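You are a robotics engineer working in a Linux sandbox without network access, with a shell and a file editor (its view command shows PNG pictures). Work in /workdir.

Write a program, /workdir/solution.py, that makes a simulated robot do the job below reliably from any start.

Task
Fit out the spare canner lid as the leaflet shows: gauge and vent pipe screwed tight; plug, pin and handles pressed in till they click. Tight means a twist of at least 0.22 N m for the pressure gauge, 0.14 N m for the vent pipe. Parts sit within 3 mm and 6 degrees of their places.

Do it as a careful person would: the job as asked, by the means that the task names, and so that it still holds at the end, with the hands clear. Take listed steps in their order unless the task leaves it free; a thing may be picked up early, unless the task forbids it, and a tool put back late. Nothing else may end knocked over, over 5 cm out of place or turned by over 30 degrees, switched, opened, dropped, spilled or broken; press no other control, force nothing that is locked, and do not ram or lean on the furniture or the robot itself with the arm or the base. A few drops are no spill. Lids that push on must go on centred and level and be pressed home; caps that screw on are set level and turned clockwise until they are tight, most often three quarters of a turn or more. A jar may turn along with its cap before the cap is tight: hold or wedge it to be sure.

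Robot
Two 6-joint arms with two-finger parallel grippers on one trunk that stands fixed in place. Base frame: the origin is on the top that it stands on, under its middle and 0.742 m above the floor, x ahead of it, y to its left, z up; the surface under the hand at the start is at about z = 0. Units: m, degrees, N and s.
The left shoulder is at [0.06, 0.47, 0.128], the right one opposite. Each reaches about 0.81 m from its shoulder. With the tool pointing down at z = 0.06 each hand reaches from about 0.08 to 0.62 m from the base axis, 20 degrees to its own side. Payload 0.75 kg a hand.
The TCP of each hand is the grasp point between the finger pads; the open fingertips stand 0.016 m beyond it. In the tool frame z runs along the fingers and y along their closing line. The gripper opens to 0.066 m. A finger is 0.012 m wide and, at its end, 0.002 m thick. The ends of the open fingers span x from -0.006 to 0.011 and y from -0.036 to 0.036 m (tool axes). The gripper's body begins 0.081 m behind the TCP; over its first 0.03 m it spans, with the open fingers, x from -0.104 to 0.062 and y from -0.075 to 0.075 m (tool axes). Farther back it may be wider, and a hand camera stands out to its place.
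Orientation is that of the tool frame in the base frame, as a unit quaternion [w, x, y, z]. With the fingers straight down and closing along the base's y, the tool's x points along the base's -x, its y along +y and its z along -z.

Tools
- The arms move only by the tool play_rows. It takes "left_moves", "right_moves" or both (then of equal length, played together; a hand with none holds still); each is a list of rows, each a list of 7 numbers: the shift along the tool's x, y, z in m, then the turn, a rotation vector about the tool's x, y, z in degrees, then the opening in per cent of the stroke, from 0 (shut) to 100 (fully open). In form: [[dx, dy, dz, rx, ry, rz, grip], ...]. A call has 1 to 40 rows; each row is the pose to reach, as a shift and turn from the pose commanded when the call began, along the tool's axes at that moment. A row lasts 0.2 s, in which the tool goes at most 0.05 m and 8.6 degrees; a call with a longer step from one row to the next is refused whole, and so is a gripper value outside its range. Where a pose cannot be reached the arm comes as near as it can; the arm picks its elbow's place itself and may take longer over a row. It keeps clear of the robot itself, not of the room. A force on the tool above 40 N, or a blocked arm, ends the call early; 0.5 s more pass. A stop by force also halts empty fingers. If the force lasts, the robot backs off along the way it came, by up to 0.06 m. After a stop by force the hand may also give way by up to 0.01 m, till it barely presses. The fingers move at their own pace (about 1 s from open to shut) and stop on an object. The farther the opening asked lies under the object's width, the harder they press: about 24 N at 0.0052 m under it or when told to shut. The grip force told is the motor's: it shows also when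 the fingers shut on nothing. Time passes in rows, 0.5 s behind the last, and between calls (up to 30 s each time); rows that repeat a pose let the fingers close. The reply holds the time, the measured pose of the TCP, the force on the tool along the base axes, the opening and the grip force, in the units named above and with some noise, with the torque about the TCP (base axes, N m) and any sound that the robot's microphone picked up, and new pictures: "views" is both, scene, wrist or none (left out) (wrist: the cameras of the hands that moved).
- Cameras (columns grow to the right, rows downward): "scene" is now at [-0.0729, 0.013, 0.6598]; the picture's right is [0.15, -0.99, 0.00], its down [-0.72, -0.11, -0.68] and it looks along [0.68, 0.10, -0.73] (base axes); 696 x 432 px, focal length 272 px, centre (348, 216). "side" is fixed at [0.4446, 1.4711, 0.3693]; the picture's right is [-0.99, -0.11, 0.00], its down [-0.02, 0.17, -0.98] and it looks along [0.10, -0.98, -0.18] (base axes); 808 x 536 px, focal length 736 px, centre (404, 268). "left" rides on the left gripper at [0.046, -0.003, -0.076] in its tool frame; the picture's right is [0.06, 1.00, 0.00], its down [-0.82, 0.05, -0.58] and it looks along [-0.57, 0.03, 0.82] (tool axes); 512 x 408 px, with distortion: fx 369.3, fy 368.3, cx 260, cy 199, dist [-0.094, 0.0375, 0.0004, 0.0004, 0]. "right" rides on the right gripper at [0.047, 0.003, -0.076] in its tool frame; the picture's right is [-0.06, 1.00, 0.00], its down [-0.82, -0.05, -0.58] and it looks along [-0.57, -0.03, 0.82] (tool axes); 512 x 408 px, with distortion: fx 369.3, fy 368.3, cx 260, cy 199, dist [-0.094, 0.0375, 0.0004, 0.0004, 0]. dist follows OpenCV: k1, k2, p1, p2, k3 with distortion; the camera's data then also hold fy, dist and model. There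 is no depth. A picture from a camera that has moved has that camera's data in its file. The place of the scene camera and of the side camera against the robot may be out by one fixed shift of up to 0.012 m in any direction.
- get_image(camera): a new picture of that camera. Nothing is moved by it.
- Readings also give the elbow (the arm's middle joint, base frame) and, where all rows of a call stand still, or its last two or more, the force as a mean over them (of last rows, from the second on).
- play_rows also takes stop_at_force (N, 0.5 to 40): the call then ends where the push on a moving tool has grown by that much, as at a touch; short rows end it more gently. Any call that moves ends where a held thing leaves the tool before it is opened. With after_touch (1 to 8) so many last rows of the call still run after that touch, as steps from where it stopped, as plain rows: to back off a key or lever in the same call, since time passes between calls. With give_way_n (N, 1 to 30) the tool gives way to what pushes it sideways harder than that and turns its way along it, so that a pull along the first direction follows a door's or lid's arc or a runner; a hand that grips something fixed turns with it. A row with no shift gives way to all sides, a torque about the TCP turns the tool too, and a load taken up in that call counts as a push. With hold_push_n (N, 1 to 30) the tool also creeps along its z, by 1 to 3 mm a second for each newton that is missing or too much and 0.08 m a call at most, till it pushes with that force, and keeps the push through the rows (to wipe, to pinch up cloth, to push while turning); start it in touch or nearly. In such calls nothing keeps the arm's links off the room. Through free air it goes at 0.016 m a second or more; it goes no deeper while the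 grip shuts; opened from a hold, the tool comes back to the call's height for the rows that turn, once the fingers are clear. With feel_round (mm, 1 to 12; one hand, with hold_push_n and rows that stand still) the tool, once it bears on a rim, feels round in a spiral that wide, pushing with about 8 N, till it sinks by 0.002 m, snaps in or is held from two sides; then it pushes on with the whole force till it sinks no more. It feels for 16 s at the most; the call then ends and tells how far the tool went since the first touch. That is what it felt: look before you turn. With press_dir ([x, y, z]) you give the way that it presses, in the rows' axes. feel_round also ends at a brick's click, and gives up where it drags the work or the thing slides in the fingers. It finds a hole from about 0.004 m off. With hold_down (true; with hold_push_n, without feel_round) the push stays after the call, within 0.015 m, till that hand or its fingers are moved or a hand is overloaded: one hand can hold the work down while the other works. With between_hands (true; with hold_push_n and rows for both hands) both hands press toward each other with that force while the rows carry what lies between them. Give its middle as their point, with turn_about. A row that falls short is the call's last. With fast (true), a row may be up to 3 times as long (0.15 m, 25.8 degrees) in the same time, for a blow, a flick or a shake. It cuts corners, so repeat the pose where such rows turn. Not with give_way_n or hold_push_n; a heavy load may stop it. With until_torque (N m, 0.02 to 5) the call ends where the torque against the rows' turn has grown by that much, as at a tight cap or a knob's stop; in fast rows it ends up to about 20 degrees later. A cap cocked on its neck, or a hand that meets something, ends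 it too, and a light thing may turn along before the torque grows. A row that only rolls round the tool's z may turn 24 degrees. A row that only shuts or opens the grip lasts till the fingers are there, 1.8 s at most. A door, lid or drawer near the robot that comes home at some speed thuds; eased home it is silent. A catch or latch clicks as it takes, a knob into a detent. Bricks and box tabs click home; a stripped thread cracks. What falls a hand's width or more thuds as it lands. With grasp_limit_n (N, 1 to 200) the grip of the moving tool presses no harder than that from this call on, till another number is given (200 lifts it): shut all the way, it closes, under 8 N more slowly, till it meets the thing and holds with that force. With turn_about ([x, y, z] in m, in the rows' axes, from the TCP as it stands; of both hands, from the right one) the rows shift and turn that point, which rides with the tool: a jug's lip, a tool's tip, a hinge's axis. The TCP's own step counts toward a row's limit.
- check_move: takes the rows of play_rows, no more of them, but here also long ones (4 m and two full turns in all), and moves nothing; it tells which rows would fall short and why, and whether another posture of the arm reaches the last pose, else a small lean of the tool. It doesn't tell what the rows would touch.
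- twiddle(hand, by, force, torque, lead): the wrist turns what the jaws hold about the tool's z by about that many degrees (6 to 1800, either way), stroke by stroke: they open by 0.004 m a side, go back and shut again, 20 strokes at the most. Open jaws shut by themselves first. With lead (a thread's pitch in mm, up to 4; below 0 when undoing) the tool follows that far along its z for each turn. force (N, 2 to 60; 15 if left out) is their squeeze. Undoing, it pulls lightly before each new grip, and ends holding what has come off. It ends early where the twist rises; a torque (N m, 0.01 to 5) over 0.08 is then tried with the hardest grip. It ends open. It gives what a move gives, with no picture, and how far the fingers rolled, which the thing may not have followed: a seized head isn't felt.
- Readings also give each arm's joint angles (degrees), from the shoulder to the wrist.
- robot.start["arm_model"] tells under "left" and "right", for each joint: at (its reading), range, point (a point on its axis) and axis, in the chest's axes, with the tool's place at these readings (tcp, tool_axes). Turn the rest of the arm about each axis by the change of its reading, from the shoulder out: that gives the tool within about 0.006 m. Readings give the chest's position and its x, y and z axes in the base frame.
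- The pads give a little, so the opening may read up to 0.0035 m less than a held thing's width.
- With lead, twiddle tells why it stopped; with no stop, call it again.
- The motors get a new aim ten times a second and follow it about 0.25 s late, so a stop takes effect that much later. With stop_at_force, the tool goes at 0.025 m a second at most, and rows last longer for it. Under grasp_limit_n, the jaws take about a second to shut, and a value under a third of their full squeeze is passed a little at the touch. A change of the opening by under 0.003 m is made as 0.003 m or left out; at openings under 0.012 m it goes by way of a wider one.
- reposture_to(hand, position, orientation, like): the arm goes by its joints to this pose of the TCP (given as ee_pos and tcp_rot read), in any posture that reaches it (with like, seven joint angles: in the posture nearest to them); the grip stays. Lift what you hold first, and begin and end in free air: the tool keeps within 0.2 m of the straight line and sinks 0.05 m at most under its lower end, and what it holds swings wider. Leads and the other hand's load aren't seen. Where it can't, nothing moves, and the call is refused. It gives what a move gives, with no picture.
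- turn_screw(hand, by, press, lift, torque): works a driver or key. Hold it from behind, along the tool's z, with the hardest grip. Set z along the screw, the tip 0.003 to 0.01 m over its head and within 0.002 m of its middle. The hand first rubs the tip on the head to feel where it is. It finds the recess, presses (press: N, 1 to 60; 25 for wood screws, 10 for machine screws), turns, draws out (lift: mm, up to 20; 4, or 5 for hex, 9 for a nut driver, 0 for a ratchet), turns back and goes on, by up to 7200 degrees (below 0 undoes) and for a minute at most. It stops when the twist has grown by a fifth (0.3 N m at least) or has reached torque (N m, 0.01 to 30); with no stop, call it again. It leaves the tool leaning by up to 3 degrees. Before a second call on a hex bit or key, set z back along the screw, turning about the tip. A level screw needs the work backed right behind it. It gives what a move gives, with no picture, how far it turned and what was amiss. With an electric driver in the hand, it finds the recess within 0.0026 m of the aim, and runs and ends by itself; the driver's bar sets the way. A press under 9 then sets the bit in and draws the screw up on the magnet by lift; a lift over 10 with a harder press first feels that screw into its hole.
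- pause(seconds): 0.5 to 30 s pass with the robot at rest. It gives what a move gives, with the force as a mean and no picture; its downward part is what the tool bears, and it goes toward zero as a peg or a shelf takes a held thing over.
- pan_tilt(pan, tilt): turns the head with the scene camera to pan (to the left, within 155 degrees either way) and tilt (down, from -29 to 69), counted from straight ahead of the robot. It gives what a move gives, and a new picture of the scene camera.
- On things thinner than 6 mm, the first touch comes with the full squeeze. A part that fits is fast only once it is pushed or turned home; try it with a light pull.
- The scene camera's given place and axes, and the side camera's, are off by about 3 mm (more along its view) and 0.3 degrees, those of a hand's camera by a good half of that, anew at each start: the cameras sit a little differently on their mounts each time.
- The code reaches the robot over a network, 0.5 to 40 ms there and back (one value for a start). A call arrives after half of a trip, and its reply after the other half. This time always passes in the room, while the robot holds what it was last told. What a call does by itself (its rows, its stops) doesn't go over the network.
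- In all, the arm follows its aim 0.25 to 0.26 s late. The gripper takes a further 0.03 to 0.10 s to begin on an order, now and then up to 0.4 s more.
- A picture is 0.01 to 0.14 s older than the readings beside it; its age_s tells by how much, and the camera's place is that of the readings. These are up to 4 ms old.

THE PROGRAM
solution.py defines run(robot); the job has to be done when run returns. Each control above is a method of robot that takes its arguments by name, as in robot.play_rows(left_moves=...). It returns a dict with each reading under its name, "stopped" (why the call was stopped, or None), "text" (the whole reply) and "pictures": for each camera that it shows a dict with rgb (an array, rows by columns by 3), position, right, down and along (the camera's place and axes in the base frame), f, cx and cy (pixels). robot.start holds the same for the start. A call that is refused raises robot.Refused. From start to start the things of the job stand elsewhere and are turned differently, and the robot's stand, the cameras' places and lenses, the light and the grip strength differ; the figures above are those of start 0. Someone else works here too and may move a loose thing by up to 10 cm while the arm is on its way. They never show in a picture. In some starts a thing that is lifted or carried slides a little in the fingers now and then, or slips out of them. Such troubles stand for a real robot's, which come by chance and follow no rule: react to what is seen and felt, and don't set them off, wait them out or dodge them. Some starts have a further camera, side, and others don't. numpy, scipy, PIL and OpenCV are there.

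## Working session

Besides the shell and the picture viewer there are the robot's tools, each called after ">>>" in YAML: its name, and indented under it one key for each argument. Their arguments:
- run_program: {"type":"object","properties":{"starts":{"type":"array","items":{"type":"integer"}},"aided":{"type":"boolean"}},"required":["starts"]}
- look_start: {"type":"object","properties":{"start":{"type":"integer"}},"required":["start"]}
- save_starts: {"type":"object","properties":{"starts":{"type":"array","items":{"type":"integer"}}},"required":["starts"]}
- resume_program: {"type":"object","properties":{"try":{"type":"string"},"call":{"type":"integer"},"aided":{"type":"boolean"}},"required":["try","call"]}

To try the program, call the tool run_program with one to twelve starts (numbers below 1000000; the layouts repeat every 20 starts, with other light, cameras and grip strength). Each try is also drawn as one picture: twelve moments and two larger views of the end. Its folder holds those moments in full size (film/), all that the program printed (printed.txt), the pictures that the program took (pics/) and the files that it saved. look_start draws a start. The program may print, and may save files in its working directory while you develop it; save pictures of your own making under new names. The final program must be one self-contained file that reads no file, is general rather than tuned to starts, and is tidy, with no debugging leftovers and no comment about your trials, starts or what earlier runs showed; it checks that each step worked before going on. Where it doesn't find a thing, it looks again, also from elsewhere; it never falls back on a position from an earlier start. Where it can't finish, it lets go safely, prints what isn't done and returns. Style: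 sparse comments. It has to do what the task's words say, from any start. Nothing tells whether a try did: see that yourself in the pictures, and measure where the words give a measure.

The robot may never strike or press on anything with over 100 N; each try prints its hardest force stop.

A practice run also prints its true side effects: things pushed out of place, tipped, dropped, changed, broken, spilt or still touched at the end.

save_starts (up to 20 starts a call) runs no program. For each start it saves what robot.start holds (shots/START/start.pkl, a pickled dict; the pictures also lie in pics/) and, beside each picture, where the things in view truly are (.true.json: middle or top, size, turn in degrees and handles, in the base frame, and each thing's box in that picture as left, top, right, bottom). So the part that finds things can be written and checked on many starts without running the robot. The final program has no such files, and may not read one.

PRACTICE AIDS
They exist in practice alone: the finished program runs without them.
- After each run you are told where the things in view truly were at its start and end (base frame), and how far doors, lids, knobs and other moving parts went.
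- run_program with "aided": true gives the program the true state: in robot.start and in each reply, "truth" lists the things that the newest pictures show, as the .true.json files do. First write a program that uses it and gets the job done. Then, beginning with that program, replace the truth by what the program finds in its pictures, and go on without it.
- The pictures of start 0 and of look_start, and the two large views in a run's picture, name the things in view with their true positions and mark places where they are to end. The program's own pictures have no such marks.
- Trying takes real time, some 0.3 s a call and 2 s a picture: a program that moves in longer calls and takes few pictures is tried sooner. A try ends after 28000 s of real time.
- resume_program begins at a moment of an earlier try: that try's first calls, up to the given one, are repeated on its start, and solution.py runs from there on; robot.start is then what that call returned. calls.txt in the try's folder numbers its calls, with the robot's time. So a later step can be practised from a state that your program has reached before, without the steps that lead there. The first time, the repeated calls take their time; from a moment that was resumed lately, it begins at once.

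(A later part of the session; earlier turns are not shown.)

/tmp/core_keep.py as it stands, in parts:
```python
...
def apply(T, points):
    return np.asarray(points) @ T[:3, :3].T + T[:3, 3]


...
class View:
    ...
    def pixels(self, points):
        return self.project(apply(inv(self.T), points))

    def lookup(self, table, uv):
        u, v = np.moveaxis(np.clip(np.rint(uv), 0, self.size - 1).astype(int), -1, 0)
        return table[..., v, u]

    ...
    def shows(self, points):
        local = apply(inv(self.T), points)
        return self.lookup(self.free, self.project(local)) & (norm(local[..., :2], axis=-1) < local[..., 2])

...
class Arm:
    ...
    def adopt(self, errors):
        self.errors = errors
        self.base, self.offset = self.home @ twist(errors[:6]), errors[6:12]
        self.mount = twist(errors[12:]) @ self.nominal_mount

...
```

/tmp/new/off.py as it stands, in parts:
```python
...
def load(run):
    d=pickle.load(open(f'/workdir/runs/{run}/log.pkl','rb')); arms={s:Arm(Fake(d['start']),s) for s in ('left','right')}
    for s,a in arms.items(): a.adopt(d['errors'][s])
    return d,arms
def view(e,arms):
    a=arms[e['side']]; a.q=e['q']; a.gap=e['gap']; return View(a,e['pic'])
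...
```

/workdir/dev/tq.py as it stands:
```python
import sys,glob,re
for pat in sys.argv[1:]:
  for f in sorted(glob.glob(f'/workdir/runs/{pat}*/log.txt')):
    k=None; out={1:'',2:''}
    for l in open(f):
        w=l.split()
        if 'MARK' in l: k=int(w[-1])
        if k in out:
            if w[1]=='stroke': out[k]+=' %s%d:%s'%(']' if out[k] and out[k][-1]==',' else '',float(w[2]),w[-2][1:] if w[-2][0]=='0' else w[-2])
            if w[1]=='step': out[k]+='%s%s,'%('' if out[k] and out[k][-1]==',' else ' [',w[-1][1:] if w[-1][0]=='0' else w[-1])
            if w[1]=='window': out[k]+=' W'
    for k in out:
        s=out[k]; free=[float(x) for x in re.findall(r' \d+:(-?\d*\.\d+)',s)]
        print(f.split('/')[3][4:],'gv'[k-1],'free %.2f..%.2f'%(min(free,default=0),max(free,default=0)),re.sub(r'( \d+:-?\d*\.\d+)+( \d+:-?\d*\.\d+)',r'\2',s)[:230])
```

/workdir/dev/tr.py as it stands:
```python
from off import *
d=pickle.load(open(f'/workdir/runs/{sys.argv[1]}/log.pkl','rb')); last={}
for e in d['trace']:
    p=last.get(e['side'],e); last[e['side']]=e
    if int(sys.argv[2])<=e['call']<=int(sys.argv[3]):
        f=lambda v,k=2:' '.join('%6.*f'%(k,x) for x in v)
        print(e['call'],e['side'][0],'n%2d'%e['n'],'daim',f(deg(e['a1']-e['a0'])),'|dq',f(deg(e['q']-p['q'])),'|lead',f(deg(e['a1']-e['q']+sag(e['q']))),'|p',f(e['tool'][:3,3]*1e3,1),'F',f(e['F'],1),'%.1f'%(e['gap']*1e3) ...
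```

```bash
cd /workdir/runs; awk '/before 4/{f=1} /before 6/{f=0} f' 043_start118/log.txt | grep -v "  to\|settled" | cut -c1-190 | head -90
```

```text
736|1838|1088 MARK before 4
742|1874|1106 examine ring 3 (0.75) (25.06 235.02 23.92) true-est (-0.06 -0.02 0.08) tilt 0/0.1 yaw -90.0
742|1879|1106 plan ring 0.47 (0, 0, 6, 0) direct
745|1892|1122 pre 0.72 302 0.72 [-0.1 -0.8 0.4 -2.4 -0.7 0.0] [-0.0 -0.4 0.1 -0.6 -0.1 0.0]
752|1899|1131 at [-0.5 -0.0 -0.4 -0.2 0.2 -0.1]
753|1902|1132 grip [0.4 -0.1 -0.5 -0.2 0.4 0.1] 43.80 45.00 32.90
756|1907|1136 held 0.73 377 [1.0 -0.0 0.4 -0.1 0.6 0.0] 43.80 true-est (-0.04 -0.34 -0.84) tilt 0/1.0 yaw -90.0
757|1913|1140   STOPPED stopped in row 13 (left hand): the held thing left the tool; the commanded pose is now the measured one
757|1913|1140 TROUBLE ring stopped in row 13 (left hand): the held thing left the tool; the commanded pose is now the measured one
777|1983|1208 sight ring (0.78) (24.85 320.47 22.52)
777|2011|1208 sight ring (0.69 0.50 0.48) (-92.43 355.67 37.64)
777|2026|1208 sight handle (0.80) (-68.09 378.11 17.30)
784|2065|1246 examine ring 3 (0.35) (-82.25 357.90 26.31) true-est (107.25 -37.90 -2.31) tilt 0/82.5 yaw -90.0
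790|2099|1271 examine ring 3 (0.28) (-0.53 72.47 73.12) true-est (-1.47 61.53 -33.12) tilt 23/1.8 yaw -93.0
801|2135|1303 examine ring 3 (0.39) (-83.91 357.07 21.99) true-est (108.91 -37.07 2.01) tilt 0/74.7 yaw -90.0
820|2196|1368 sight ring (0.78) (24.85 320.20 24.09)
820|2219|1368 sight ring (0.73 0.72 0.67) (-43.98 374.31 22.38)
820|2231|1368 sight handle (0.84) (-68.12 377.85 18.14)
828|2271|1402 examine ring 3 (0.35) (-49.64 373.30 20.19) true-est (74.64 -53.30 3.81) tilt 0/89.4 yaw -90.0
834|2306|1425 examine ring 3 (0.29) (28.06 230.57 18.38) true-est (-3.06 89.43 5.62) tilt 0/65.9 yaw -90.0
856|2391|1494 sight ring (0.62 0.56 0.54) (-6.98 64.66 87.30)
856|2394|1494 sight plug (0.84) (133.60 -410.46 10.07)
856|2397|1494 sight pin (0.90) (139.70 -248.73 20.04)
856|2410|1494 sight handle (0.89) (-58.99 -229.79 23.00)
863|2463|1538 examine ring 3 (0.34) (0.39 71.65 69.13) true-est (-2.39 62.35 -29.13) tilt 23/27.5 yaw -93.0
870|2500|1567 examine ring 3 (0.42) (-38.71 -244.68 15.58) true-est (36.71 378.68 24.42) tilt 23/53.9 yaw -93.0
876|2533|1592 examine ring 3 (0.46) (-79.52 -235.63 15.24) true-est (77.52 369.63 24.76) tilt 23/52.7 yaw -93.0
915|2635|1720 sight ring (0.70 0.65 0.63) (24.85 320.26 23.23)
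915|2647|1720 sight ring (0.65 0.63 0.60) (380.08 -21.92 23.89)
915|2657|1720 sight handle (0.86) (-69.00 377.65 16.54)
919|2682|1757 examine ring 1 (0.80) (367.38 -2.01 23.91) true-est (-369.38 136.01 16.09) tilt 23/54.6 yaw -93.0
919|2683|1757 plan ring inf None direct
920|2690|1765 plan ring inf None direct
920|2690|1765 TROUBLE ring no way to grasp it
944|2761|1837 sight ring (0.57 0.56 0.46) (204.10 -15.68 27.37)
944|2763|1837 sight plug (0.83) (133.76 -410.10 10.04)
944|2766|1837 sight pin (0.87 0.83) (140.05 -249.45 17.14)
944|2775|1837 sight handle (0.71) (-57.42 -229.64 23.60)
950|2816|1874 examine ring 3 (0.24) (222.78 -4.84 18.68) true-est (-224.78 138.84 21.32) tilt 23/57.4 yaw -93.0
956|2849|1896 examine ring 3 (0.43) (-83.54 -238.79 18.84) true-est (81.54 372.79 21.16) tilt 23/81.3 yaw -93.0
962|2880|1920 examine ring 3 (0.40) (-35.38 -236.50 12.68) true-est (33.38 370.50 27.32) tilt 23/36.3 yaw -93.0
984|2953|1993 sight ring (0.82 0.54 0.52) (16.54 241.19 18.96)
984|2954|1993 sight plug (0.84) (133.58 -410.58 3.76)
984|2956|1993 sight pin (0.73) (137.83 -249.57 12.47)
984|2961|1993 sight handle (0.75) (-61.18 -226.84 14.41)
991|2996|2033 examine ring 3 (0.39) (25.87 222.87 17.58) true-est (-27.87 -88.87 22.42) tilt 23/54.6 yaw -93.0
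997|3021|2059 examine ring 3 (0.21) (217.05 -3.08 26.05) true-est (-219.05 137.08 13.95) tilt 23/84.2 yaw -93.0
1003|3045|2081 examine ring 3 (0.38) (0.02 68.64 73.62) true-est (-2.02 65.36 -33.62) tilt 23/87.5 yaw -93.0
1024|3109|2157 sight ring (0.74) (25.11 320.25 23.98)
1024|3121|2157 sight ring (0.62 0.61 0.61) (-43.03 375.57 17.13)
1024|3130|2157 sight handle (0.91) (-68.91 377.48 17.08)
1028|3149|2185 TROUBLE ring the arm fell short
1037|3168|2198 examine ring 3 (0.37) (-44.72 375.26 23.60) true-est (69.72 -55.26 0.40) tilt 0/84.3 yaw -90.0
1047|3196|2222 examine ring 3 (0.34) (-84.29 357.98 23.17) true-est (109.29 -37.98 0.83) tilt 0/75.4 yaw -90.0
1065|3248|2292 sight ring (0.77) (24.92 320.41 22.70)
1065|3260|2292 sight ring (0.70 0.54 0.52) (-88.67 356.67 33.52)
1065|3264|2292 sight handle (0.76) (-67.74 378.29 17.81)
1072|3294|2325 examine ring 3 (0.34) (-79.73 359.18 28.01) true-est (104.73 -39.18 -4.01) tilt 0/82.8 yaw -90.0
1078|3318|2349 examine ring 3 (0.36) (0.84 69.91 73.39) true-est (-2.84 64.09 -33.39) tilt 23/87.1 yaw -93.0
1084|3341|2374 examine ring 3 (0.46) (57.12 3.35 40.19) true-est (-59.12 130.65 -0.19) tilt 23/70.8 yaw -93.0
1085|3352|2390 GAVE UP 4 dev time limit
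```

```bash
cd /workdir; cat /tmp/rp1.txt /tmp/rp2.txt | wc -l; grep -h "NONE\|LOOP\|R1\|R2" /tmp/rp1.txt /tmp/rp2.txt; python3 dev/tq.py 043 | sort -k2,2 -s
```

```text
113
start100 g free 0.07..0.10  W 926:.10 [.28,.49,.75, ]1103:.75
start103 g free 0.07..0.13  W 907:.12 [.35,.55, ]1084:.55
start104 g free 0.10..0.13  W 918:.10 [.12,.42,.59, ]1086:.59
start108 g free 0.08..0.14  W 920:.11 [.09,.41,.69, ]1089:.69
start109 g free 0.07..0.14  W 919:.09 [.30,.48,.69, ]1090:.69
start110 g free 0.05..0.12  W 926:.06 [.56, ]1087:.56
start113 g free 0.07..0.37  W 1285:.37 [.19,.40,.71, ]1305:.71
start115 g free 0.09..0.16  W 929:.10 [.18,.50,.71, ]1088:.71
start116 g free 0.07..0.11  W 915:.11 [.30,.60, ]1086:.60
start117 g free 0.10..0.11  W 925:.10 [.27,.48,.73, ]1088:.73
start118 g free 0.09..0.11  W 915:.10 [.23,.50,.72, ]1088:.72
start119 g free 0.08..0.14  W 925:.11 [.07,.42,.67, ]1087:.67
start100 v free 0.01..0.22  W 1060:.22 [.30,.40, ]1105:.40
start103 v free 0.04..0.17  W 1056:.17 [.32,.35,.52, ]1109:.52
start104 v free 0.07..0.14  W 1051:.13 [.29,.48, ]1113:.48
start108 v free 0.10..0.16  W 1055:.10 [.42, ]1090:.42
start109 v free 0.05..0.14  W 1207:.13 [.24,.29,.33,.30,.32, ]1227:.33 [.27,.33, ]1247:.33
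start110 v free 0.01..0.11  W 1054:.08 [.28,.30,.32,.31,.36, ]1094:.36 1169:.01 W [.33,.40, ]20:.40
start113 v free -0.04..0.11  W 1001:.09 [.29,.33,.33,.24,.22, ]1050:.33 1117:-0.04 W [.32,.29,.26,.29,.18, ]20:.32 [.30,.31,.28,.24,.19, ]40:.31 [.29, ]60:.29
start115 v free 0.06..0.13  W 1059:.09 [.30,.29,.46, ]1101:.46
start116 v free 0.05..0.14  W 1055:.12 [.23,.30,.35,.37, ]1087:.37
start117 v free 0.06..0.11  W 1058:.06 [.44, ]1086:.44
start118 v free 0.03..0.24  W 1053:.24 [.30,.32,.46, ]1075:.46
start119 v free 0.04..0.12  W 1050:.07 [.25,.32,.30,.36, ]1080:.36
```

```bash
cd /workdir/dev; cat w.py; python3 w.py 043_start118 758 790 0.62 5
```

```text
import sys; sys.path.insert(0,'/workdir/dev')
from off import *
run=sys.argv[1]; lo,hi=int(sys.argv[2]),int(sys.argv[3]); sc=float(sys.argv[4]); cols=int(sys.argv[5]); h=int(sys.argv[6]) if len(sys.argv)>6 else 0
d,arms=load(run)
K={k.name:k for k in (WASHER,RING,VENT,WEIGHT,PLUG,PIN,HANDLE,GAUGE)}
ims=[]
for k,e in enumerate(d['log']):
    if 'pic' in e and lo<=e['call']<=hi:
        arms[e['side']].adopt(e['errors']); v=view(e,arms); items=[(HOLDERS,np.eye(4))]; crop=None
        if 'T' in e and 'kind' in e:
            items+=[(K[e['kind']].shape,e['T'])]
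            if h: crop=(v.pixels(apply(e['T'],K[e['kind']].middle)),h)
        elif 'point' in e and h: crop=(v.pixels(e['point']),h)
        elif h: crop=((256,204),h)
        ims.append(label(overlay(v,items,sc,crop,sp=6),'%d c%d %s %s %.1f'%(k,e['call'],e['tag'],e['side'],e['gap']*1e3)))
sheet(ims,cols)
```

View /workdir/view/a.png

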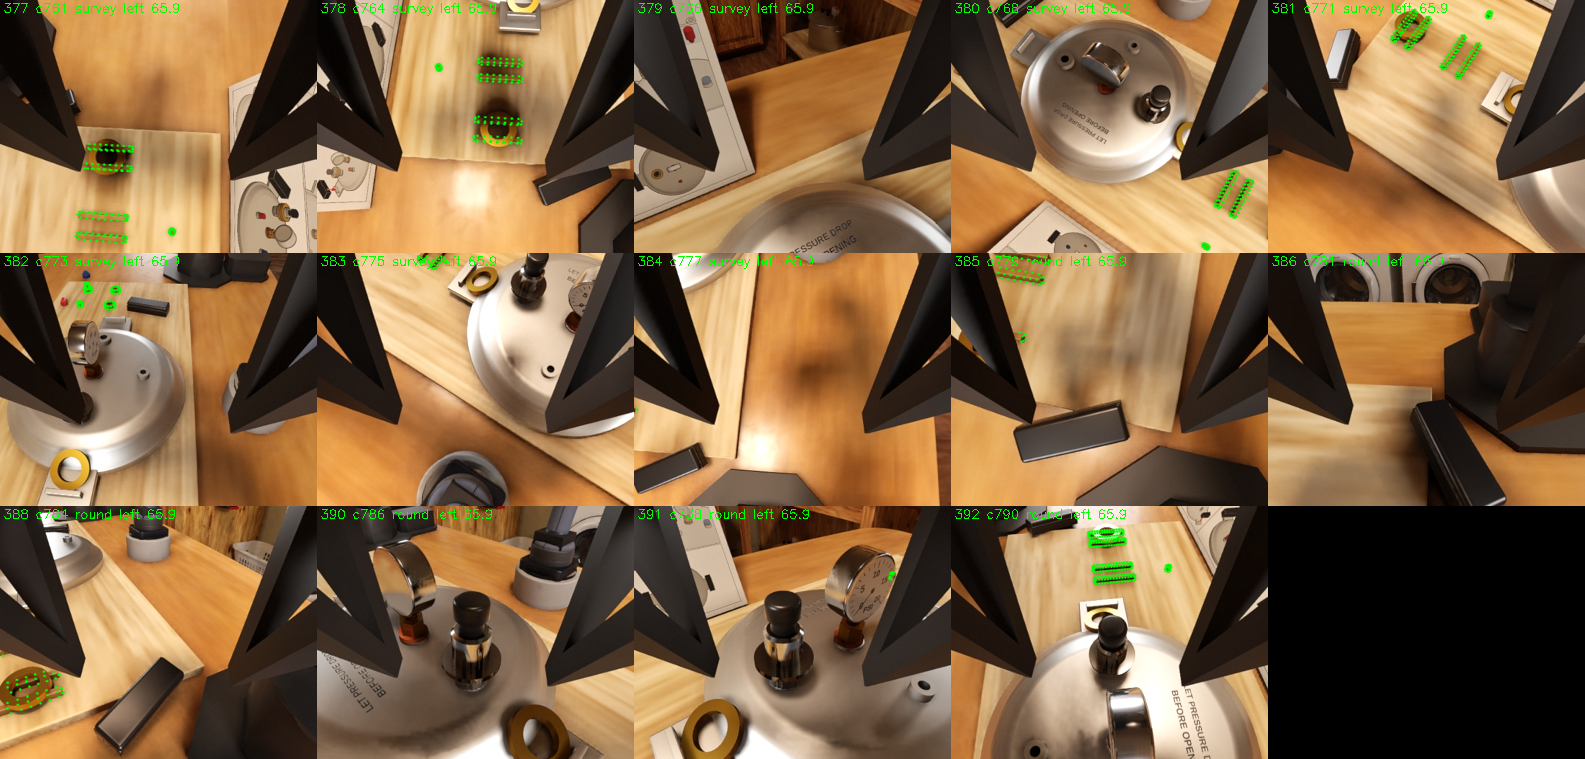

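```bash
cd /workdir/dev; cat > col.py <<'E'
from off import *
rows=[]
for f in sorted(glob.glob('/workdir/runs/04[13]*/log.pkl')):
    d,arms=load(f.split('/')[3]); log=d['log']; out=[]; bg=[]
    for i,e in enumerate(log):
        if e['tag']=='fit' and e['kind']=='ring' and abs(e['T'][2,2])>.9:
            for w in [x for x in log[max(0,i-12):i] if x['tag']=='round'][-3:]:
                arms[w['side']].adopt(w['errors']); v=view(w,arms); a=np.linspace(0,6.28,40)
                for R,z,o in ((.0183,.007,out),(.045,-.008,bg)):
                    P=apply(e['T'],np.c_[R*np.cos(a),R*np.sin(a),np.full(40,z)]); s=v.shows(P)
                    if s.sum()<20 or o is bg and e['T'][2,3]>.05: continue
                    r,g,b=v.smooth.transpose(2,0,1); t=r+g+b+30; F=np.array([(r-g)/t,(g-b)/t,t/np.median(t[v.free])]); o.append(np.median(v.lookup(F,v.pixels(P[s])),1).tolist()+[np.median(F[1][v.free])])
    out=np.array(out); bg=np.array(bg)
    print(f.split('/')[3][4:],len(out),'red %.2f..%.2f yel %.2f %.2f %.2f light %.2f..%.2f rel %.2f'%(out[:,0].min(),out[:,0].max(),*np.percentile(out[:,1],[0,25,100]),out[:,2].min(),out[:,2].max(),np.percentile(out[:,1]-out[:,3],10)),'| board red %.2f yel %.2f..%.2f'%(np.median(bg[:,0]),bg[:,1].min(),bg[:,1].max())); del d,log
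E
python3 col.py
```

```text
start81 12 red 0.05..0.23 yel 0.14 0.22 0.26 light 0.39..1.40 rel 0.12 | board red 0.09 yel 0.11..0.12
start82 12 red 0.00..0.25 yel 0.06 0.20 0.25 light 0.35..1.51 rel 0.00 | board red 0.11 yel 0.12..0.13
start85 12 red 0.15..0.23 yel 0.19 0.21 0.26 light 0.29..0.57 rel 0.13 | board red 0.07 yel 0.09..0.11
start86 12 red 0.08..0.25 yel 0.20 0.22 0.26 light 0.28..0.63 rel 0.11 | board red 0.09 yel 0.10..0.12
start87 12 red -0.00..0.23 yel 0.04 0.23 0.26 light 0.31..1.48 rel 0.13 | board red 0.08 yel 0.10..0.11
start89 12 red 0.02..0.20 yel 0.05 0.23 0.26 light 0.40..1.46 rel 0.13 | board red 0.07 yel 0.09..0.10
start90 15 red 0.04..0.23 yel 0.11 0.23 0.27 light 0.42..1.41 rel 0.13 | board red 0.08 yel 0.10..0.11
start91 12 red 0.04..0.21 yel 0.11 0.23 0.26 light 0.39..1.38 rel 0.15 | board red 0.07 yel 0.10..0.11
start92 12 red 0.00..0.23 yel 0.03 0.22 0.27 light 0.34..1.34 rel 0.15 | board red 0.04 yel 0.08..0.09
start94 12 red 0.07..0.25 yel 0.17 0.21 0.27 light 0.30..1.27 rel 0.11 | board red 0.09 yel 0.10..0.11
start96 12 red 0.00..0.24 yel 0.04 0.18 0.25 light 0.33..1.32 rel 0.01 | board red 0.05 yel 0.08..0.10
start97 15 red 0.01..0.25 yel 0.05 0.23 0.26 light 0.36..1.53 rel 0.02 | board red 0.10 yel 0.10..0.12
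start100 12 red -0.00..0.24 yel 0.02 0.20 0.26 light 0.24..1.62 rel 0.10 | board red 0.09 yel 0.10..0.13
start103 15 red 0.07..0.23 yel 0.07 0.20 0.26 light 0.36..1.08 rel 0.09 | board red 0.10 yel 0.09..0.11
start104 12 red 0.01..0.27 yel 0.11 0.16 0.25 light 0.26..1.21 rel 0.08 | board red 0.05 yel 0.07..0.09
start108 12 red 0.00..0.26 yel 0.04 0.21 0.25 light 0.33..1.58 rel 0.13 | board red 0.08 yel 0.09..0.10
start109 12 red 0.02..0.25 yel 0.05 0.20 0.25 light 0.32..1.54 rel 0.05 | board red 0.11 yel 0.10..0.12
start110 12 red 0.02..0.23 yel 0.05 0.22 0.26 light 0.35..1.55 rel 0.11 | board red 0.09 yel 0.10..0.12
start113 12 red 0.00..0.23 yel 0.00 0.22 0.26 light 0.28..1.41 rel 0.14 | board red 0.08 yel 0.09..0.11
start115 12 red 0.09..0.27 yel 0.20 0.22 0.26 light 0.25..0.86 rel 0.11 | board red 0.10 yel 0.11..0.12
start116 12 red 0.01..0.25 yel 0.05 0.18 0.25 light 0.32..1.47 rel 0.07 | board red 0.08 yel 0.09..0.11
start117 12 red 0.00..0.25 yel 0.03 0.21 0.26 light 0.30..1.66 rel 0.11 | board red 0.09 yel 0.09..0.11
start118 6 red 0.08..0.25 yel 0.06 0.07 0.25 light 0.29..0.99 rel -0.01 | board red 0.09 yel 0.10..0.11
start119 12 red 0.10..0.24 yel 0.20 0.21 0.26 light 0.28..0.78 rel 0.13 | board red 0.08 yel 0.09..0.10
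```

```bash
cd /workdir/runs; awk '/before 7/{f=1} /before 8/{f=0} f' 043_start104/log.txt | grep -v "settled" | cut -c1-150 | tail -n +8; echo; awk '/before 0/{f=1} /before 1/{f=0} f' 043_start109/log.txt | cut -c1-150 | head -70
```

```text
748|2006|1305 held 0.80 91 [-0.8 0.1 0.2 0.0 2.1 0.0] 13.50 true-est (0.61 -0.73 -0.71) tilt 2/2.5 yaw 168.0
748|2007|1305 aside 0.57 665 (-0.25 0.07 -0.00)
759|2019|1316   to 4.20 [0.5 -0.1 6.6 -0.5 -0.2 -0.1]
760|2020|1318   to 0.60 [0.7 -0.5 3.8 -0.5 -0.3 -0.2]
761|2023|1319   to -3.00 [0.1 -0.6 1.5 -0.6 -0.3 -0.2]
771|2046|1343 lid (0.71) 499 [0.3 -0.6 0.0 -0.0 -0.0 0.4] true (0 -1) 0
771|2046|1343 examine pin 3 (0.86) (-71.89 -0.51 67.79) true-est (-0.11 -0.49 0.21) tilt 0/0.9 yaw 169.0
771|2046|1343 off [-0.3 0.3 0.9 -0.8 -0.6 -104.1] 0.85
781|2055|1357   push 10 [-3.8 -1.0 -0.9 0.3 -1.4 0.1] (1.00 5.20 3.60)
782|2058|1358   push 17 [-4.8 -1.4 -0.5 0.8 -3.0 0.1] (1.20 2.90 14.10)
783|2060|1359   push 24 [-5.4 -1.7 -0.5 1.0 -3.9 0.1] (-0.50 -2.00 21.10)
784|2062|1360   push 30 [-6.7 -1.8 -0.8 1.1 -4.7 0.3] (-1.40 -2.60 30.70)
785|2065|1361   push 30 [-7.1 -1.7 -0.8 1.0 -4.9 0.3] (-1.70 -3.70 32.40)
787|2070|1364 TROUBLE pin it does not click
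796|2089|1386 lid (0.67) 571 [0.5 -0.2 0.0 -0.0 -0.0 0.3] true (0 0) 0
796|2089|1386 examine pin 3 (0.89) (-71.54 -0.44 67.80) true-est (-0.46 -0.56 0.20) tilt 0/0.9 yaw 168.0
796|2089|1386 off [0.1 -0.0 0.9 -0.4 -0.8 -52.9] 0.87
804|2099|1398   push 10 [-2.7 -0.2 -0.8 0.0 -1.1 0.1] (1.20 5.20 6.80)
805|2102|1399   push 17 [-3.9 -0.3 -0.6 0.2 -2.4 0.1] (-0.20 1.20 15.50)
806|2104|1400   push 24 [-4.8 -0.5 -0.5 0.3 -3.2 0.1] (-1.50 -1.80 22.60)
807|2107|1401   push 30 [-5.3 -0.5 -0.6 0.5 -4.1 0.1] (-1.60 -4.20 30.30)
808|2109|1402   push 30 [-5.5 -0.8 -1.1 0.5 -4.3 0.1] (-3.30 -5.40 32.60)
810|2114|1406 TROUBLE pin it does not click
819|2134|1427 lid (0.67) 589 [0.6 -0.0 0.0 -0.0 -0.0 0.3] true (0 0) 0
819|2134|1427 examine pin 3 (0.90) (-71.33 0.07 66.37) true-est (-0.67 -0.07 0.63) tilt 0/0.8 yaw 168.0
819|2134|1427 off [0.2 0.3 -0.5 -0.3 -0.7 -45.9] 0.79
825|2143|1438   push 10 [-2.3 -0.5 -1.0 0.2 -1.3 -0.1] (0.70 4.40 8.10)
826|2145|1439   push 17 [-2.9 -0.8 -1.4 0.3 -2.3 0.1] (-0.70 -0.10 15.50)
827|2148|1440   push 24 [-4.0 -1.4 -2.0 0.7 -3.4 0.3] (-1.80 -2.60 23.70)
828|2150|1441   push 30 [-4.5 -1.6 -2.3 0.7 -4.2 0.3] (-3.20 -4.10 30.50)
829|2153|1442   push 30 [-4.6 -1.6 -2.3 0.7 -4.2 0.3] (-2.60 -6.10 31.40)
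831|2157|1445 TROUBLE pin it does not click
840|2175|1467 lid (0.64) 578 [0.6 0.3 0.0 -0.0 -0.0 0.3] true (0 0) 0
840|2175|1467 examine pin 3 (0.89) (-71.42 0.08 67.90) true-est (-0.58 -0.08 0.10) tilt 0/0.8 yaw 168.0
840|2175|1467 off [0.1 -0.0 1.0 -0.5 -0.7 -66.3] 0.79
846|2184|1477   push 10 [-3.0 -0.1 -0.7 -0.2 -1.3 0.2] (2.40 5.10 8.30)
847|2186|1478   push 17 [-4.0 -0.2 -0.6 0.0 -2.3 0.2] (-0.30 1.00 14.40)
848|2189|1479   push 24 [-4.9 -0.5 -0.5 0.2 -3.2 0.4] (0.20 -2.40 23.20)
849|2191|1480   push 30 [-5.7 -0.8 -0.8 0.5 -4.1 0.5] (-1.90 -3.70 30.60)
850|2193|1482   push 30 [-5.9 -0.8 -0.8 0.4 -4.1 0.5] (-1.30 -4.20 31.00)
852|2198|1485 TROUBLE pin it does not click
861|2215|1506 lid (0.67) 579 [0.9 0.4 0.0 -0.0 -0.0 0.2] true (0 0) 0
861|2216|1506 examine pin 3 (0.89) (-71.20 0.21 66.28) true-est (-0.80 -0.21 0.72) tilt 0/0.8 yaw 167.0
861|2216|1506 off [0.1 -0.1 -0.6 -0.3 -0.7 -48.4] 0.78
867|2224|1517   push 10 [-2.1 0.0 -0.9 0.0 -1.3 -0.1] (1.80 5.30 7.20)
868|2226|1518   push 17 [-2.3 -0.1 -1.3 0.2 -2.2 -0.1] (0.20 -0.60 15.40)
869|2228|1519   SOUND heard snap
869|2228|1519   push 24 [-2.0 -0.3 -1.3 0.4 -2.8 -0.1] (-3.10 -4.60 23.70)

35|125|115 MARK before 0
47|182|148 sight washer (0.70 0.47 0.45) (99.86 -309.82 22.93)
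47|188|148 sight plug (0.84) (8.83 -267.19 21.69)
47|193|148 sight pin (0.82) (154.26 -219.85 20.41)
47|219|148 sight handle (0.76) (-145.74 -246.57 22.80)
47|237|148 sight gauge (0.78) (112.91 -356.61 22.17)
53|275|178 examine washer 3 (0.84) (99.90 -310.52 23.27) true-est (0.10 0.52 -1.27) tilt 0/0.4 yaw -90.0
53|309|178 plan washer 0.71 (1, 0, 4, 0) direct
56|323|198 pre 0.80 81 0.87 [0.3 -0.2 -0.1 -0.2 0.1 -0.0] [0.2 -0.1 -0.1 -0.3 0.0 -0.0]
60|327|203 at [-0.2 -0.1 0.2 0.2 -0.2 0.1]
61|328|205 grip [0.0 -0.9 -0.5 0.6 -0.3 -0.1] 25.80 27.00 26.60
64|334|208 held 0.85 176 [-0.1 -0.0 -0.1 0.0 -0.2 -0.0] 25.80 true-est (0.20 0.35 -1.87) tilt 0/0.5 yaw -90.0
66|342|214 held 0.82 176 [-0.0 -0.1 -0.0 0.0 -0.5 -0.0] 25.80 true-est (-0.32 0.44 -0.90) tilt 1/0.3 yaw -118.0
66|342|214 aside 0.61 80 (0.36 -0.30 -0.00)
68|345|216   settled [-0.1 -0.0 16.1 0.4 -0.2 -0.0]
77|359|225   settled [0.8 0.2 13.9 0.6 -0.0 0.0]
78|360|226   to 10.28 [-1.4 0.7 14.9 0.1 0.4 0.1]
79|362|227   to 6.96 [-1.9 0.6 13.2 0.0 0.6 0.1]
83|369|232 held 0.83 177 [0.1 -0.1 -0.3 0.0 -0.2 0.0] 25.80 true-est (-0.98 0.14 -0.75) tilt 1/0.3 yaw -117.0
83|369|232 aside 0.72 98 (0.55 -0.41 -0.00)
92|381|241   settled [1.0 -0.7 16.6 0.1 -0.3 0.3]
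98|389|246   settled [0.2 0.4 13.2 -0.3 0.3 -0.1]
99|391|247   to 10.28 [0.5 1.4 12.9 0.3 -0.0 -0.1]
100|393|249   to 6.96 [0.3 1.6 12.8 0.6 0.3 -0.1]
104|401|253 held 0.84 177 [-0.0 -0.1 -0.0 0.0 -0.1 0.0] 25.80 true-est (-0.29 0.49 -0.76) tilt 1/0.4 yaw -117.0
104|401|253 aside 0.55 95 (0.37 -0.15 -0.00)
106|404|256   settled [0.2 -0.5 16.5 0.1 0.2 -0.0]
107|405|257   settled [0.3 0.0 13.0 -0.1 -0.2 -0.0]
108|407|258   to 10.28 [-0.1 0.6 10.6 0.1 0.1 -0.0]
109|409|259   to 6.96 [0.1 0.3 6.9 0.2 0.2 -0.1]
110|411|260   to 3.64 [-0.4 0.4 3.5 0.0 0.3 -0.1]
111|413|261   to 0.32 [-0.2 0.4 0.5 0.0 0.3 -0.1]
121|431|281 lid (0.69) 682 [0.5 -0.2 0.0 -0.0 -0.0 0.0] true (0 0) 0
121|432|281 examine washer 3 (0.60) (-0.21 0.72 59.77) true-est (0.21 0.28 -1.77) tilt 0/9.1 yaw -117.0
121|432|281 off [-0.5 0.7 1.4 -2.8 -8.8 -34.7] 9.09
121|479|281 plan washer 1.07 (1, 0, 4, 0) direct
124|490|298 pre 0.86 133 0.65 [-0.2 0.0 -1.5 -1.1 6.3 -0.0] [-0.2 0.1 -1.1 -1.9 2.8 -0.0]
128|493|303 at [0.2 -0.1 -0.4 -0.4 0.1 0.2]
129|496|304 grip [0.9 0.0 0.8 -0.1 0.3 0.2] 26.00 27.00 26.20
132|505|308 held 0.82 173 [-1.6 -0.0 -0.4 0.1 -0.9 -0.0] 24.10 true-est (-0.19 0.23 -0.47) tilt 5/6.4 yaw -102.0
134|511|313 held 0.83 174 [-0.0 -0.0 0.0 0.1 -0.0 0.0] 24.10 true-est (-0.89 0.01 -0.88) tilt 2/0.3 yaw -52.0
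134|512|313 aside 0.46 77 (-0.24 -0.40 -0.00)
136|515|315   settled [-0.3 -0.0 16.9 0.2 -0.1 -0.2]
145|529|323   settled [-0.2 -0.3 14.0 -0.0 0.1 -0.1]
146|531|324   to 10.28 [0.1 0.9 12.7 0.4 -0.1 -0.1]
147|533|326   to 6.96 [0.7 1.5 12.8 0.5 -0.3 -0.1]
151|543|330 held 0.84 173 [0.0 -0.0 0.0 0.1 0.3 0.0] 24.10 true-est (-0.89 -0.20 -0.17) tilt 2/0.6 yaw -52.0
151|543|330 aside 0.52 82 (-0.15 -0.40 -0.00)
153|547|333   settled [0.3 -0.1 16.6 0.3 -0.3 -0.0]
156|550|336   settled [0.1 0.4 13.9 0.1 -0.0 -0.0]
157|552|337   to 10.28 [-0.3 -0.1 12.4 0.0 0.1 -0.0]
158|555|338   to 6.96 [-0.1 -0.1 11.9 0.2 -0.2 0.0]
162|564|343 held 0.86 173 [0.1 -0.1 0.1 0.1 2.8 0.0] 24.10 true-est (-0.05 -0.34 -0.76) tilt 4/2.3 yaw -53.0
162|564|343 aside 0.50 83 (-0.42 -0.39 -0.00)
164|568|346   settled [-0.1 -0.6 15.9 -0.1 0.1 0.0]
165|569|347   settled [-0.0 -0.3 13.0 0.1 -0.1 0.0]
166|571|348   to 10.28 [-1.3 0.4 12.6 0.1 -0.1 0.0]
167|573|349   to 6.96 [-0.8 1.1 12.7 0.4 -0.3 0.0]
171|582|354 held 0.85 173 [-0.0 -0.1 0.0 0.1 0.2 0.0] 24.10 true-est (-0.05 0.76 -0.61) tilt 2/0.1 yaw -52.0
171|582|354 aside 0.49 82 (-0.39 -0.29 -0.00)
176|589|359   settled [-0.1 0.1 15.4 -0.1 0.3 0.0]
185|600|368   settled [0.2 0.3 14.6 0.1 -0.0 -0.1]
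186|603|369   to 10.28 [1.0 0.8 12.2 0.2 -0.1 -0.1]
187|605|370   to 6.96 [1.2 1.0 12.0 0.4 -0.3 0.0]
191|614|375 held 0.85 173 [0.0 -0.1 0.0 0.1 1.5 0.0] 24.10 true-est (-0.83 0.30 -0.22) tilt 3/1.4 yaw -53.0
191|614|375 aside 0.39 90 (-0.27 -0.52 -0.00)
191|617|375 lid (0.47 0.51) 54 [0.0 -1.3 0.0 -0.0 -0.0 0.0] true (-1 -2) 0
193|623|379 lid (0.69) 238 [-1.3 -2.4 0.0 -0.0 -0.0 -0.2] true (-1 -2) 0
193|623|379 TROUBLE washer it does not go on
207|673|409 examine washer 3 (0.87) (-2.36 0.67 68.98) true-est (-0.64 0.33 0.02) tilt 59/58.5 yaw -118.0
```

```bash
cd /workdir/dev; cat > pr.py <<'E'
import sys,glob,re
for pat in sys.argv[1:]:
  for f in sorted(glob.glob(f'/workdir/runs/{pat}*/log.txt')):
    k=None; out={6:'',7:'',8:'',9:''}; last=None; snap=False
    for l in open(f):
        w=l.replace('[',' ').replace(']',' ').split()
        if 'MARK' in l: k=int(w[-1])
        if k in out:
            if w[1]=='push': last='%s(%s,%s)'%(w[2],w[3],w[4])
            elif 'SOUND' in l and 'snap' in l: snap=True
            if w[1]=='push' and snap: out[k]+=' '+last+'!'; snap=False; last=None
            if 'does not click' in l: out[k]+=' '+last+'X'
    print(f.split('/')[3][9:].ljust(4),'|'.join(out[k].ljust(16) for k in out))
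E
python3 pr.py 039 041 043
```

```text
39    10(-0.8,0.4)!  | 24(0.2,-0.1)!  | 17(0.6,-0.6)!  | 17(-0.0,0.2)!  
60    17(-3.9,-0.2)! | 24(-1.5,-0.1)! | 24(-0.9,-0.1)! | 17(-1.7,0.4)!  
63    24(-1.9,0.0)!  | 10(-0.6,-0.0)! | 10(0.3,-0.0)!  | 24(0.0,-0.0)!  
64    24(-1.0,-0.4)! |                | 10(-2.2,0.4)! 17(-1.5,0.3)!| 17(0.1,-0.2)!  
65                   |                |                |                
66    24(-0.4,0.3)!  |                | 24(0.4,0.3)!   | 24(-0.3,0.2)!  
68    24(-0.0,0.2)!  | 24(0.3,0.7)!   | 24(0.8,-0.3)!  | 24(0.4,0.1)!   
71    24(0.2,-0.1)!  |                | 10(-0.7,0.2)!  | 17(-0.9,0.7)!  
73    17(0.9,0.1)!   |                | 10(-2.4,-0.6)! 17(-1.3,-0.6)!| 24(-0.7,0.9)!  
74    17(-3.0,0.1)!  | 24(-1.5,-1.7)! | 24(-0.3,-1.2)! | 10(-0.4,-0.0)! 
75    17(-0.2,0.2)!  | 24(-0.4,0.0)!  | 10(0.3,-0.2)!  | 24(-1.3,-0.1)! 
78    24(-2.0,-0.0)! |                | 10(-0.8,-0.7)! 24(-0.3,-0.6)!| 10(0.3,0.1)!   
81    10(-0.5,0.1)!  | 10(-0.6,-0.7)! | 17(0.1,0.6)!   | 10(-0.0,0.2)!  
82    24(0.4,0.2)!   | 17(-2.7,-1.2)! | 17(-3.5,-0.6)! | 10(0.2,0.1)!   
85    24(-2.8,-0.0)! |                | 10(0.1,-1.0)!  | 17(0.1,0.2)!   
86    24(-0.8,-0.8)! |                | 10(-1.6,0.3)! 24(-1.1,0.7)!| 24(-0.9,-0.1)! 
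87    10(-0.8,0.5)!  | 24(-1.4,0.5)!  | 17(0.5,0.0)!   | 17(-2.7,-0.0)! 
89    24(-1.5,-0.6)! |                | 17(-2.5,0.4)!  | 17(-0.9,0.7)!  
90    24(-0.4,0.7)!  | 30(-7.8,-0.2)X 24(0.1,-0.7)!| 24(-0.7,0.0)!  | 24(-0.3,0.1)!  
91    24(-0.4,0.5)!  | 24(-0.4,0.5)!  | 17(-0.4,-0.0)! | 24(0.0,1.0)!   
92    30(-0.5,0.1)!  | 17(0.3,0.6)!   | 17(-0.2,0.9)!  | 17(-1.9,-0.2)! 
94    17(-3.3,1.5)!  |                | 10(-1.4,0.4)!  | 17(-0.7,-0.4)! 
96    24(-3.4,0.2)!  |                | 10(-2.8,-0.2)! 17(-1.9,-0.3)!| 24(-0.7,-0.3)! 
97    24(0.4,-0.5)!  | 10(-1.4,0.1)!  | 17(-0.8,-0.4)! | 17(-0.1,0.4)!  
100   17(-2.4,-1.1)! | 10(0.4,-0.1)!  | 24(-0.3,0.8)!  | 24(-0.7,-0.4)! 
103   17(-2.4,-1.9)! |                | 10(0.3,-0.8)! 24(0.8,-0.9)!| 10(-0.1,0.3)!  
104   17(-2.4,-1.0)! | 30(-7.1,-1.7)X 30(-5.5,-0.8)X 30(-4.6,-1.6)X 30(-5.9,-0.8)X 24(-2.0,-0.3)!| 24(0.4,0.3)!   | 24(0.2,0.3)!   
108   30(-0.5,0.5)!  | 24(0.4,-1.0)!  | 24(0.3,-0.0)!  | 24(-0.4,0.6)!  
109   24(-3.0,0.1)!  | 17(-1.1,0.0)!  | 17(0.2,-0.3)!  | 24(-1.4,-0.1)! 
110   24(-0.8,0.1)!  | 30(-4.8,0.8)X 24(-3.5,-0.3)!| 24(0.4,0.3)!   | 24(-3.5,0.1)!  
113   17(0.0,-0.6)!  | 24(0.1,-0.0)!  | 24(-0.7,-0.5)! | 24(-1.2,0.4)!  
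115   10(0.3,0.4)!   | 10(-1.5,0.5)!  | 17(0.8,0.1)!   | 24(-2.2,-0.7)! 
116   17(-2.0,-0.2)! |                | 10(-3.6,0.4)! 17(-3.1,0.5)!| 17(-0.2,-0.4)! 
117   24(-0.4,-0.4)! | 17(-0.4,0.4)!  | 24(-0.1,-0.3)! | 17(0.2,0.8)!   
118   24(-0.1,-0.7)! |                | 10(-1.1,0.4)! 30(-1.8,0.6)X 24(-0.2,0.3)!| 17(-1.0,0.8)!  
119   17(-1.5,-0.0)! | 24(0.1,0.8)!   | 10(-0.0,-0.5)! | 24(0.4,0.5)!   
```

```bash
cd /workdir/runs; for s in 043_start116 043_start118 041_start85 041_start86; do awk '/before 7/{f=1} /before 8/{f=0} f' $s/log.txt | grep "push\|SOUND\|off" | cut -c1-120; echo; done; awk '/before 8/{f=1} /before 9/{f=0} f' 043_start118/log.txt | grep "push\|SOUND\|off\|TROU\|exam" | cut -c1-150; cd ../dev; python3 tr.py 043_start104 778 787 | cut -c1-230
```

```text
1161|2257|1398 off [-0.2 0.0 1.3 -1.1 -0.9 -99.6] 1.22
1167|2263|1408   push 10 [-2.6 -0.3 -0.8 -0.0 -0.6 0.2] (1.40 3.70 7.80)
1168|2265|1409   push 17 [-3.9 -0.5 -0.2 0.2 -1.9 0.2] (1.40 1.50 14.20)
1169|2267|1410   push 24 [-4.1 -0.6 -0.3 0.3 -2.6 0.3] (-0.10 -4.20 23.20)
1170|2269|1411   push 30 [-5.0 -0.7 -0.7 0.2 -3.4 0.3] (-0.20 -5.40 31.80)
1171|2271|1412   push 30 [-4.8 -0.7 -0.6 0.2 -3.4 0.3] (-0.50 -6.00 32.80)
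1172|2273|1413   SOUND heard snap

1342|3672|2678 off [0.2 -0.2 1.2 -0.6 -0.1 -158.7] 0.46
1348|3680|2688   push 10 [-3.0 0.0 -0.6 0.5 -1.4 -0.1] (0.00 3.70 6.60)
1349|3683|2689   push 17 [-3.8 0.4 -0.4 0.5 -2.6 0.1] (0.20 0.70 15.00)
1350|3686|2690   push 24 [-4.7 0.3 -0.2 0.6 -3.5 0.1] (-1.00 -4.00 23.00)
1351|3689|2692   push 30 [-5.0 0.2 -0.7 0.6 -4.1 0.2] (-1.30 -6.10 31.10)
1352|3691|2693   push 30 [-5.4 0.2 -0.7 0.6 -4.3 0.2] (-2.00 -5.60 32.30)
1353|3693|2694   SOUND heard snap

1162|2265|1543 off [-0.2 -0.4 1.0 -0.3 -0.4 -79.4] 0.47
1173|2280|1565   push 10 [-2.6 0.2 -1.2 -0.3 -1.0 0.2] (0.90 -4.40 7.40)
1174|2282|1566   push 17 [-4.1 0.2 -0.6 -0.4 -2.1 0.2] (0.60 -0.60 14.80)
1175|2284|1568   push 24 [-4.7 0.3 -0.7 -0.5 -3.2 0.3] (-1.30 3.50 23.90)
1176|2286|1569   push 30 [-5.5 0.7 -1.0 -0.7 -3.8 0.3] (-1.10 4.00 32.10)
1177|2289|1570   push 30 [-5.6 0.7 -1.0 -0.8 -3.9 0.3] (-1.40 6.90 32.80)
1178|2291|1571   SOUND heard snap

681|1894|1364 off [-0.1 0.1 1.5 -0.9 -0.3 -142.8] 0.73
688|1901|1375   push 10 [-4.4 0.5 -0.4 0.0 -1.5 -0.1] (3.00 6.10 5.10)
689|1903|1376   push 17 [-5.9 0.9 0.1 -0.2 -2.8 -0.2] (0.00 3.80 11.30)
690|1906|1377   push 24 [-6.5 1.0 -0.3 -0.2 -4.1 -0.1] (-1.00 -1.50 20.40)
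691|1908|1378   push 30 [-8.0 1.1 -0.5 -0.3 -5.1 -0.1] (-2.80 -1.60 31.00)
692|1910|1379   push 30 [-8.5 1.3 -0.6 -0.3 -5.3 -0.1] (-0.80 -2.10 32.00)
693|1912|1380   SOUND heard snap

1361|3722|2717 examine handle 3 (0.75) (-69.22 376.82 16.78) true-est (1.22 0.18 2.22) tilt 14/16.0 yaw 118.0
1445|3924|2841 examine handle 3 (0.65) (-0.10 160.29 43.35) true-est (0.10 0.71 0.65) tilt 11/2.4 yaw 90.0
1445|3924|2841 off [-0.1 1.0 4.1 -0.7 2.3 -0.3] 2.38
1452|3938|2853   push 10 [-1.1 0.4 -2.7 -0.3 -0.3 -0.0] (-1.60 0.70 16.90)
1453|3940|2854   push 17 [-1.2 0.4 -2.6 -0.4 -0.5 0.1] (-2.00 2.00 18.90)
1454|3942|2855   push 24 [-1.4 0.3 -2.5 -0.3 -0.6 0.1] (-3.50 5.70 26.50)
1455|3944|2856   push 30 [-1.5 0.3 -2.3 -0.3 -1.0 0.1] (-4.70 7.40 34.20)
1456|3946|2857   push 30 [-1.8 0.6 -2.4 -0.3 -1.0 0.1] (-4.40 6.50 29.70)
1458|3950|2860 TROUBLE handle it does not click
1466|3964|2878 examine handle 3 (0.69) (0.42 159.76 42.09) true-est (0.58 0.24 1.91) tilt 10/8.9 yaw 90.0
1466|3964|2878 off [0.0 -0.5 3.0 -7.6 4.8 -0.4] 8.95
1504|4047|2940 examine handle 3 (0.72) (-0.43 157.75 38.50) true-est (-0.57 1.25 1.50) tilt 0/1.4 yaw -91.0
1504|4047|2940 off [-0.1 -0.6 -0.7 1.0 -1.9 178.8] 1.39
1509|4056|2950   push 10 [-0.5 0.2 -2.4 -0.3 0.0 0.0] (-1.40 2.50 17.10)
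1510|4059|2951   push 17 [-0.8 0.2 -2.3 -0.4 -0.1 0.0] (-1.50 3.80 18.40)
1511|4061|2952   SOUND heard snap
1511|4061|2952   push 24 [-0.2 0.3 -1.3 -0.4 -0.1 0.0] (-4.30 7.00 28.80)
778 r n 2 daim  -0.02  -0.18  -0.06  -0.35   0.03  -0.06 |dq  -0.03   0.00  -0.03  -0.22  -0.11  -0.05 |lead   0.24  -0.96  -0.17  -0.42  -0.03   0.31 |p  -70.4    3.7   97.6 F    1.2    2.4   -2.2 0.0 
779 r n 2 daim  -0.02  -0.16  -0.04   0.42   0.27  -0.04 |dq   0.04   0.05  -0.21   0.35   0.50   0.03 |lead   0.18  -1.17   0.00  -0.35  -0.26   0.24 |p  -72.1    3.5   98.3 F    1.2    2.0   -2.9 0.0 
780 r n 2 daim  -0.01  -0.10  -0.03  -0.47  -0.29  -0.03 |dq   0.01  -0.32   0.13  -0.37  -0.40   0.01 |lead   0.16  -0.84  -0.15  -0.45  -0.15   0.20 |p  -70.7    4.0  100.4 F    1.3    1.6   -1.4 0.0 
781 r n 3 daim   0.00   0.00   0.00   0.00   0.00   0.00 |dq  -0.02  -0.06   0.73   0.04  -1.90   0.11 |lead   0.18  -0.78  -0.88  -0.50   1.76   0.08 |p  -69.6    7.2   97.2 F    1.0    5.2    3.6 0.0 may_stop hold_push_n press_d
782 r n 3 daim   0.00   0.00   0.00   0.00   0.00   0.00 |dq   0.05  -0.93   1.67  -0.22  -2.37   0.11 |lead   0.10   0.32  -1.77  -0.27   2.02   0.03 |p  -68.9    8.1   96.9 F    1.2    2.9   14.1 0.0 may_stop hold_push_n press_d
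783 r n 3 daim   0.00   0.00   0.00   0.00   0.00   0.00 |dq  -0.01  -0.53   0.94  -0.04  -1.33   0.05 |lead   0.15  -0.08  -1.04  -0.44   0.98   0.10 |p  -68.5    8.6   96.9 F   -0.5   -2.0   21.1 0.0 may_stop hold_push_n press_d
784 r n 3 daim   0.00   0.00   0.00   0.00   0.00   0.00 |dq   0.01  -0.33   0.52   0.01  -1.02   0.22 |lead   0.13  -0.28  -0.62  -0.49   0.66  -0.07 |p  -68.2    9.9   97.2 F   -1.4   -2.6   30.7 0.0 may_stop hold_push_n press_d
785 r n 3 daim   0.00   0.00   0.00   0.00   0.00   0.00 |dq  -0.00  -0.03   0.06   0.05  -0.19  -0.10 |lead   0.15  -0.57  -0.16  -0.53  -0.17   0.25 |p  -68.2   10.3   97.2 F   -1.7   -3.7   32.4 0.0 may_stop hold_push_n press_d
786 r n 3 daim   0.00   0.00   0.00   0.00   0.00   0.00 |dq   0.00   0.73  -1.35   0.04   2.63  -0.02 |lead   0.14  -1.32   1.25  -0.52  -3.00   0.17 |p  -69.4    7.2   97.4 F   -2.2   -6.0    9.3 0.0 may_stop hold_push_n press_d
787 r n 8 daim   0.09  -2.34  -5.11   0.06   6.68  -0.06 |dq   0.01   0.10  -4.16  -0.02   6.12   0.05 |lead   0.22  -3.04  -1.06  -0.40   0.19   0.05 |p  -70.4    4.4  117.7 F    0.3   -1.1   -2.9 0.0 
```

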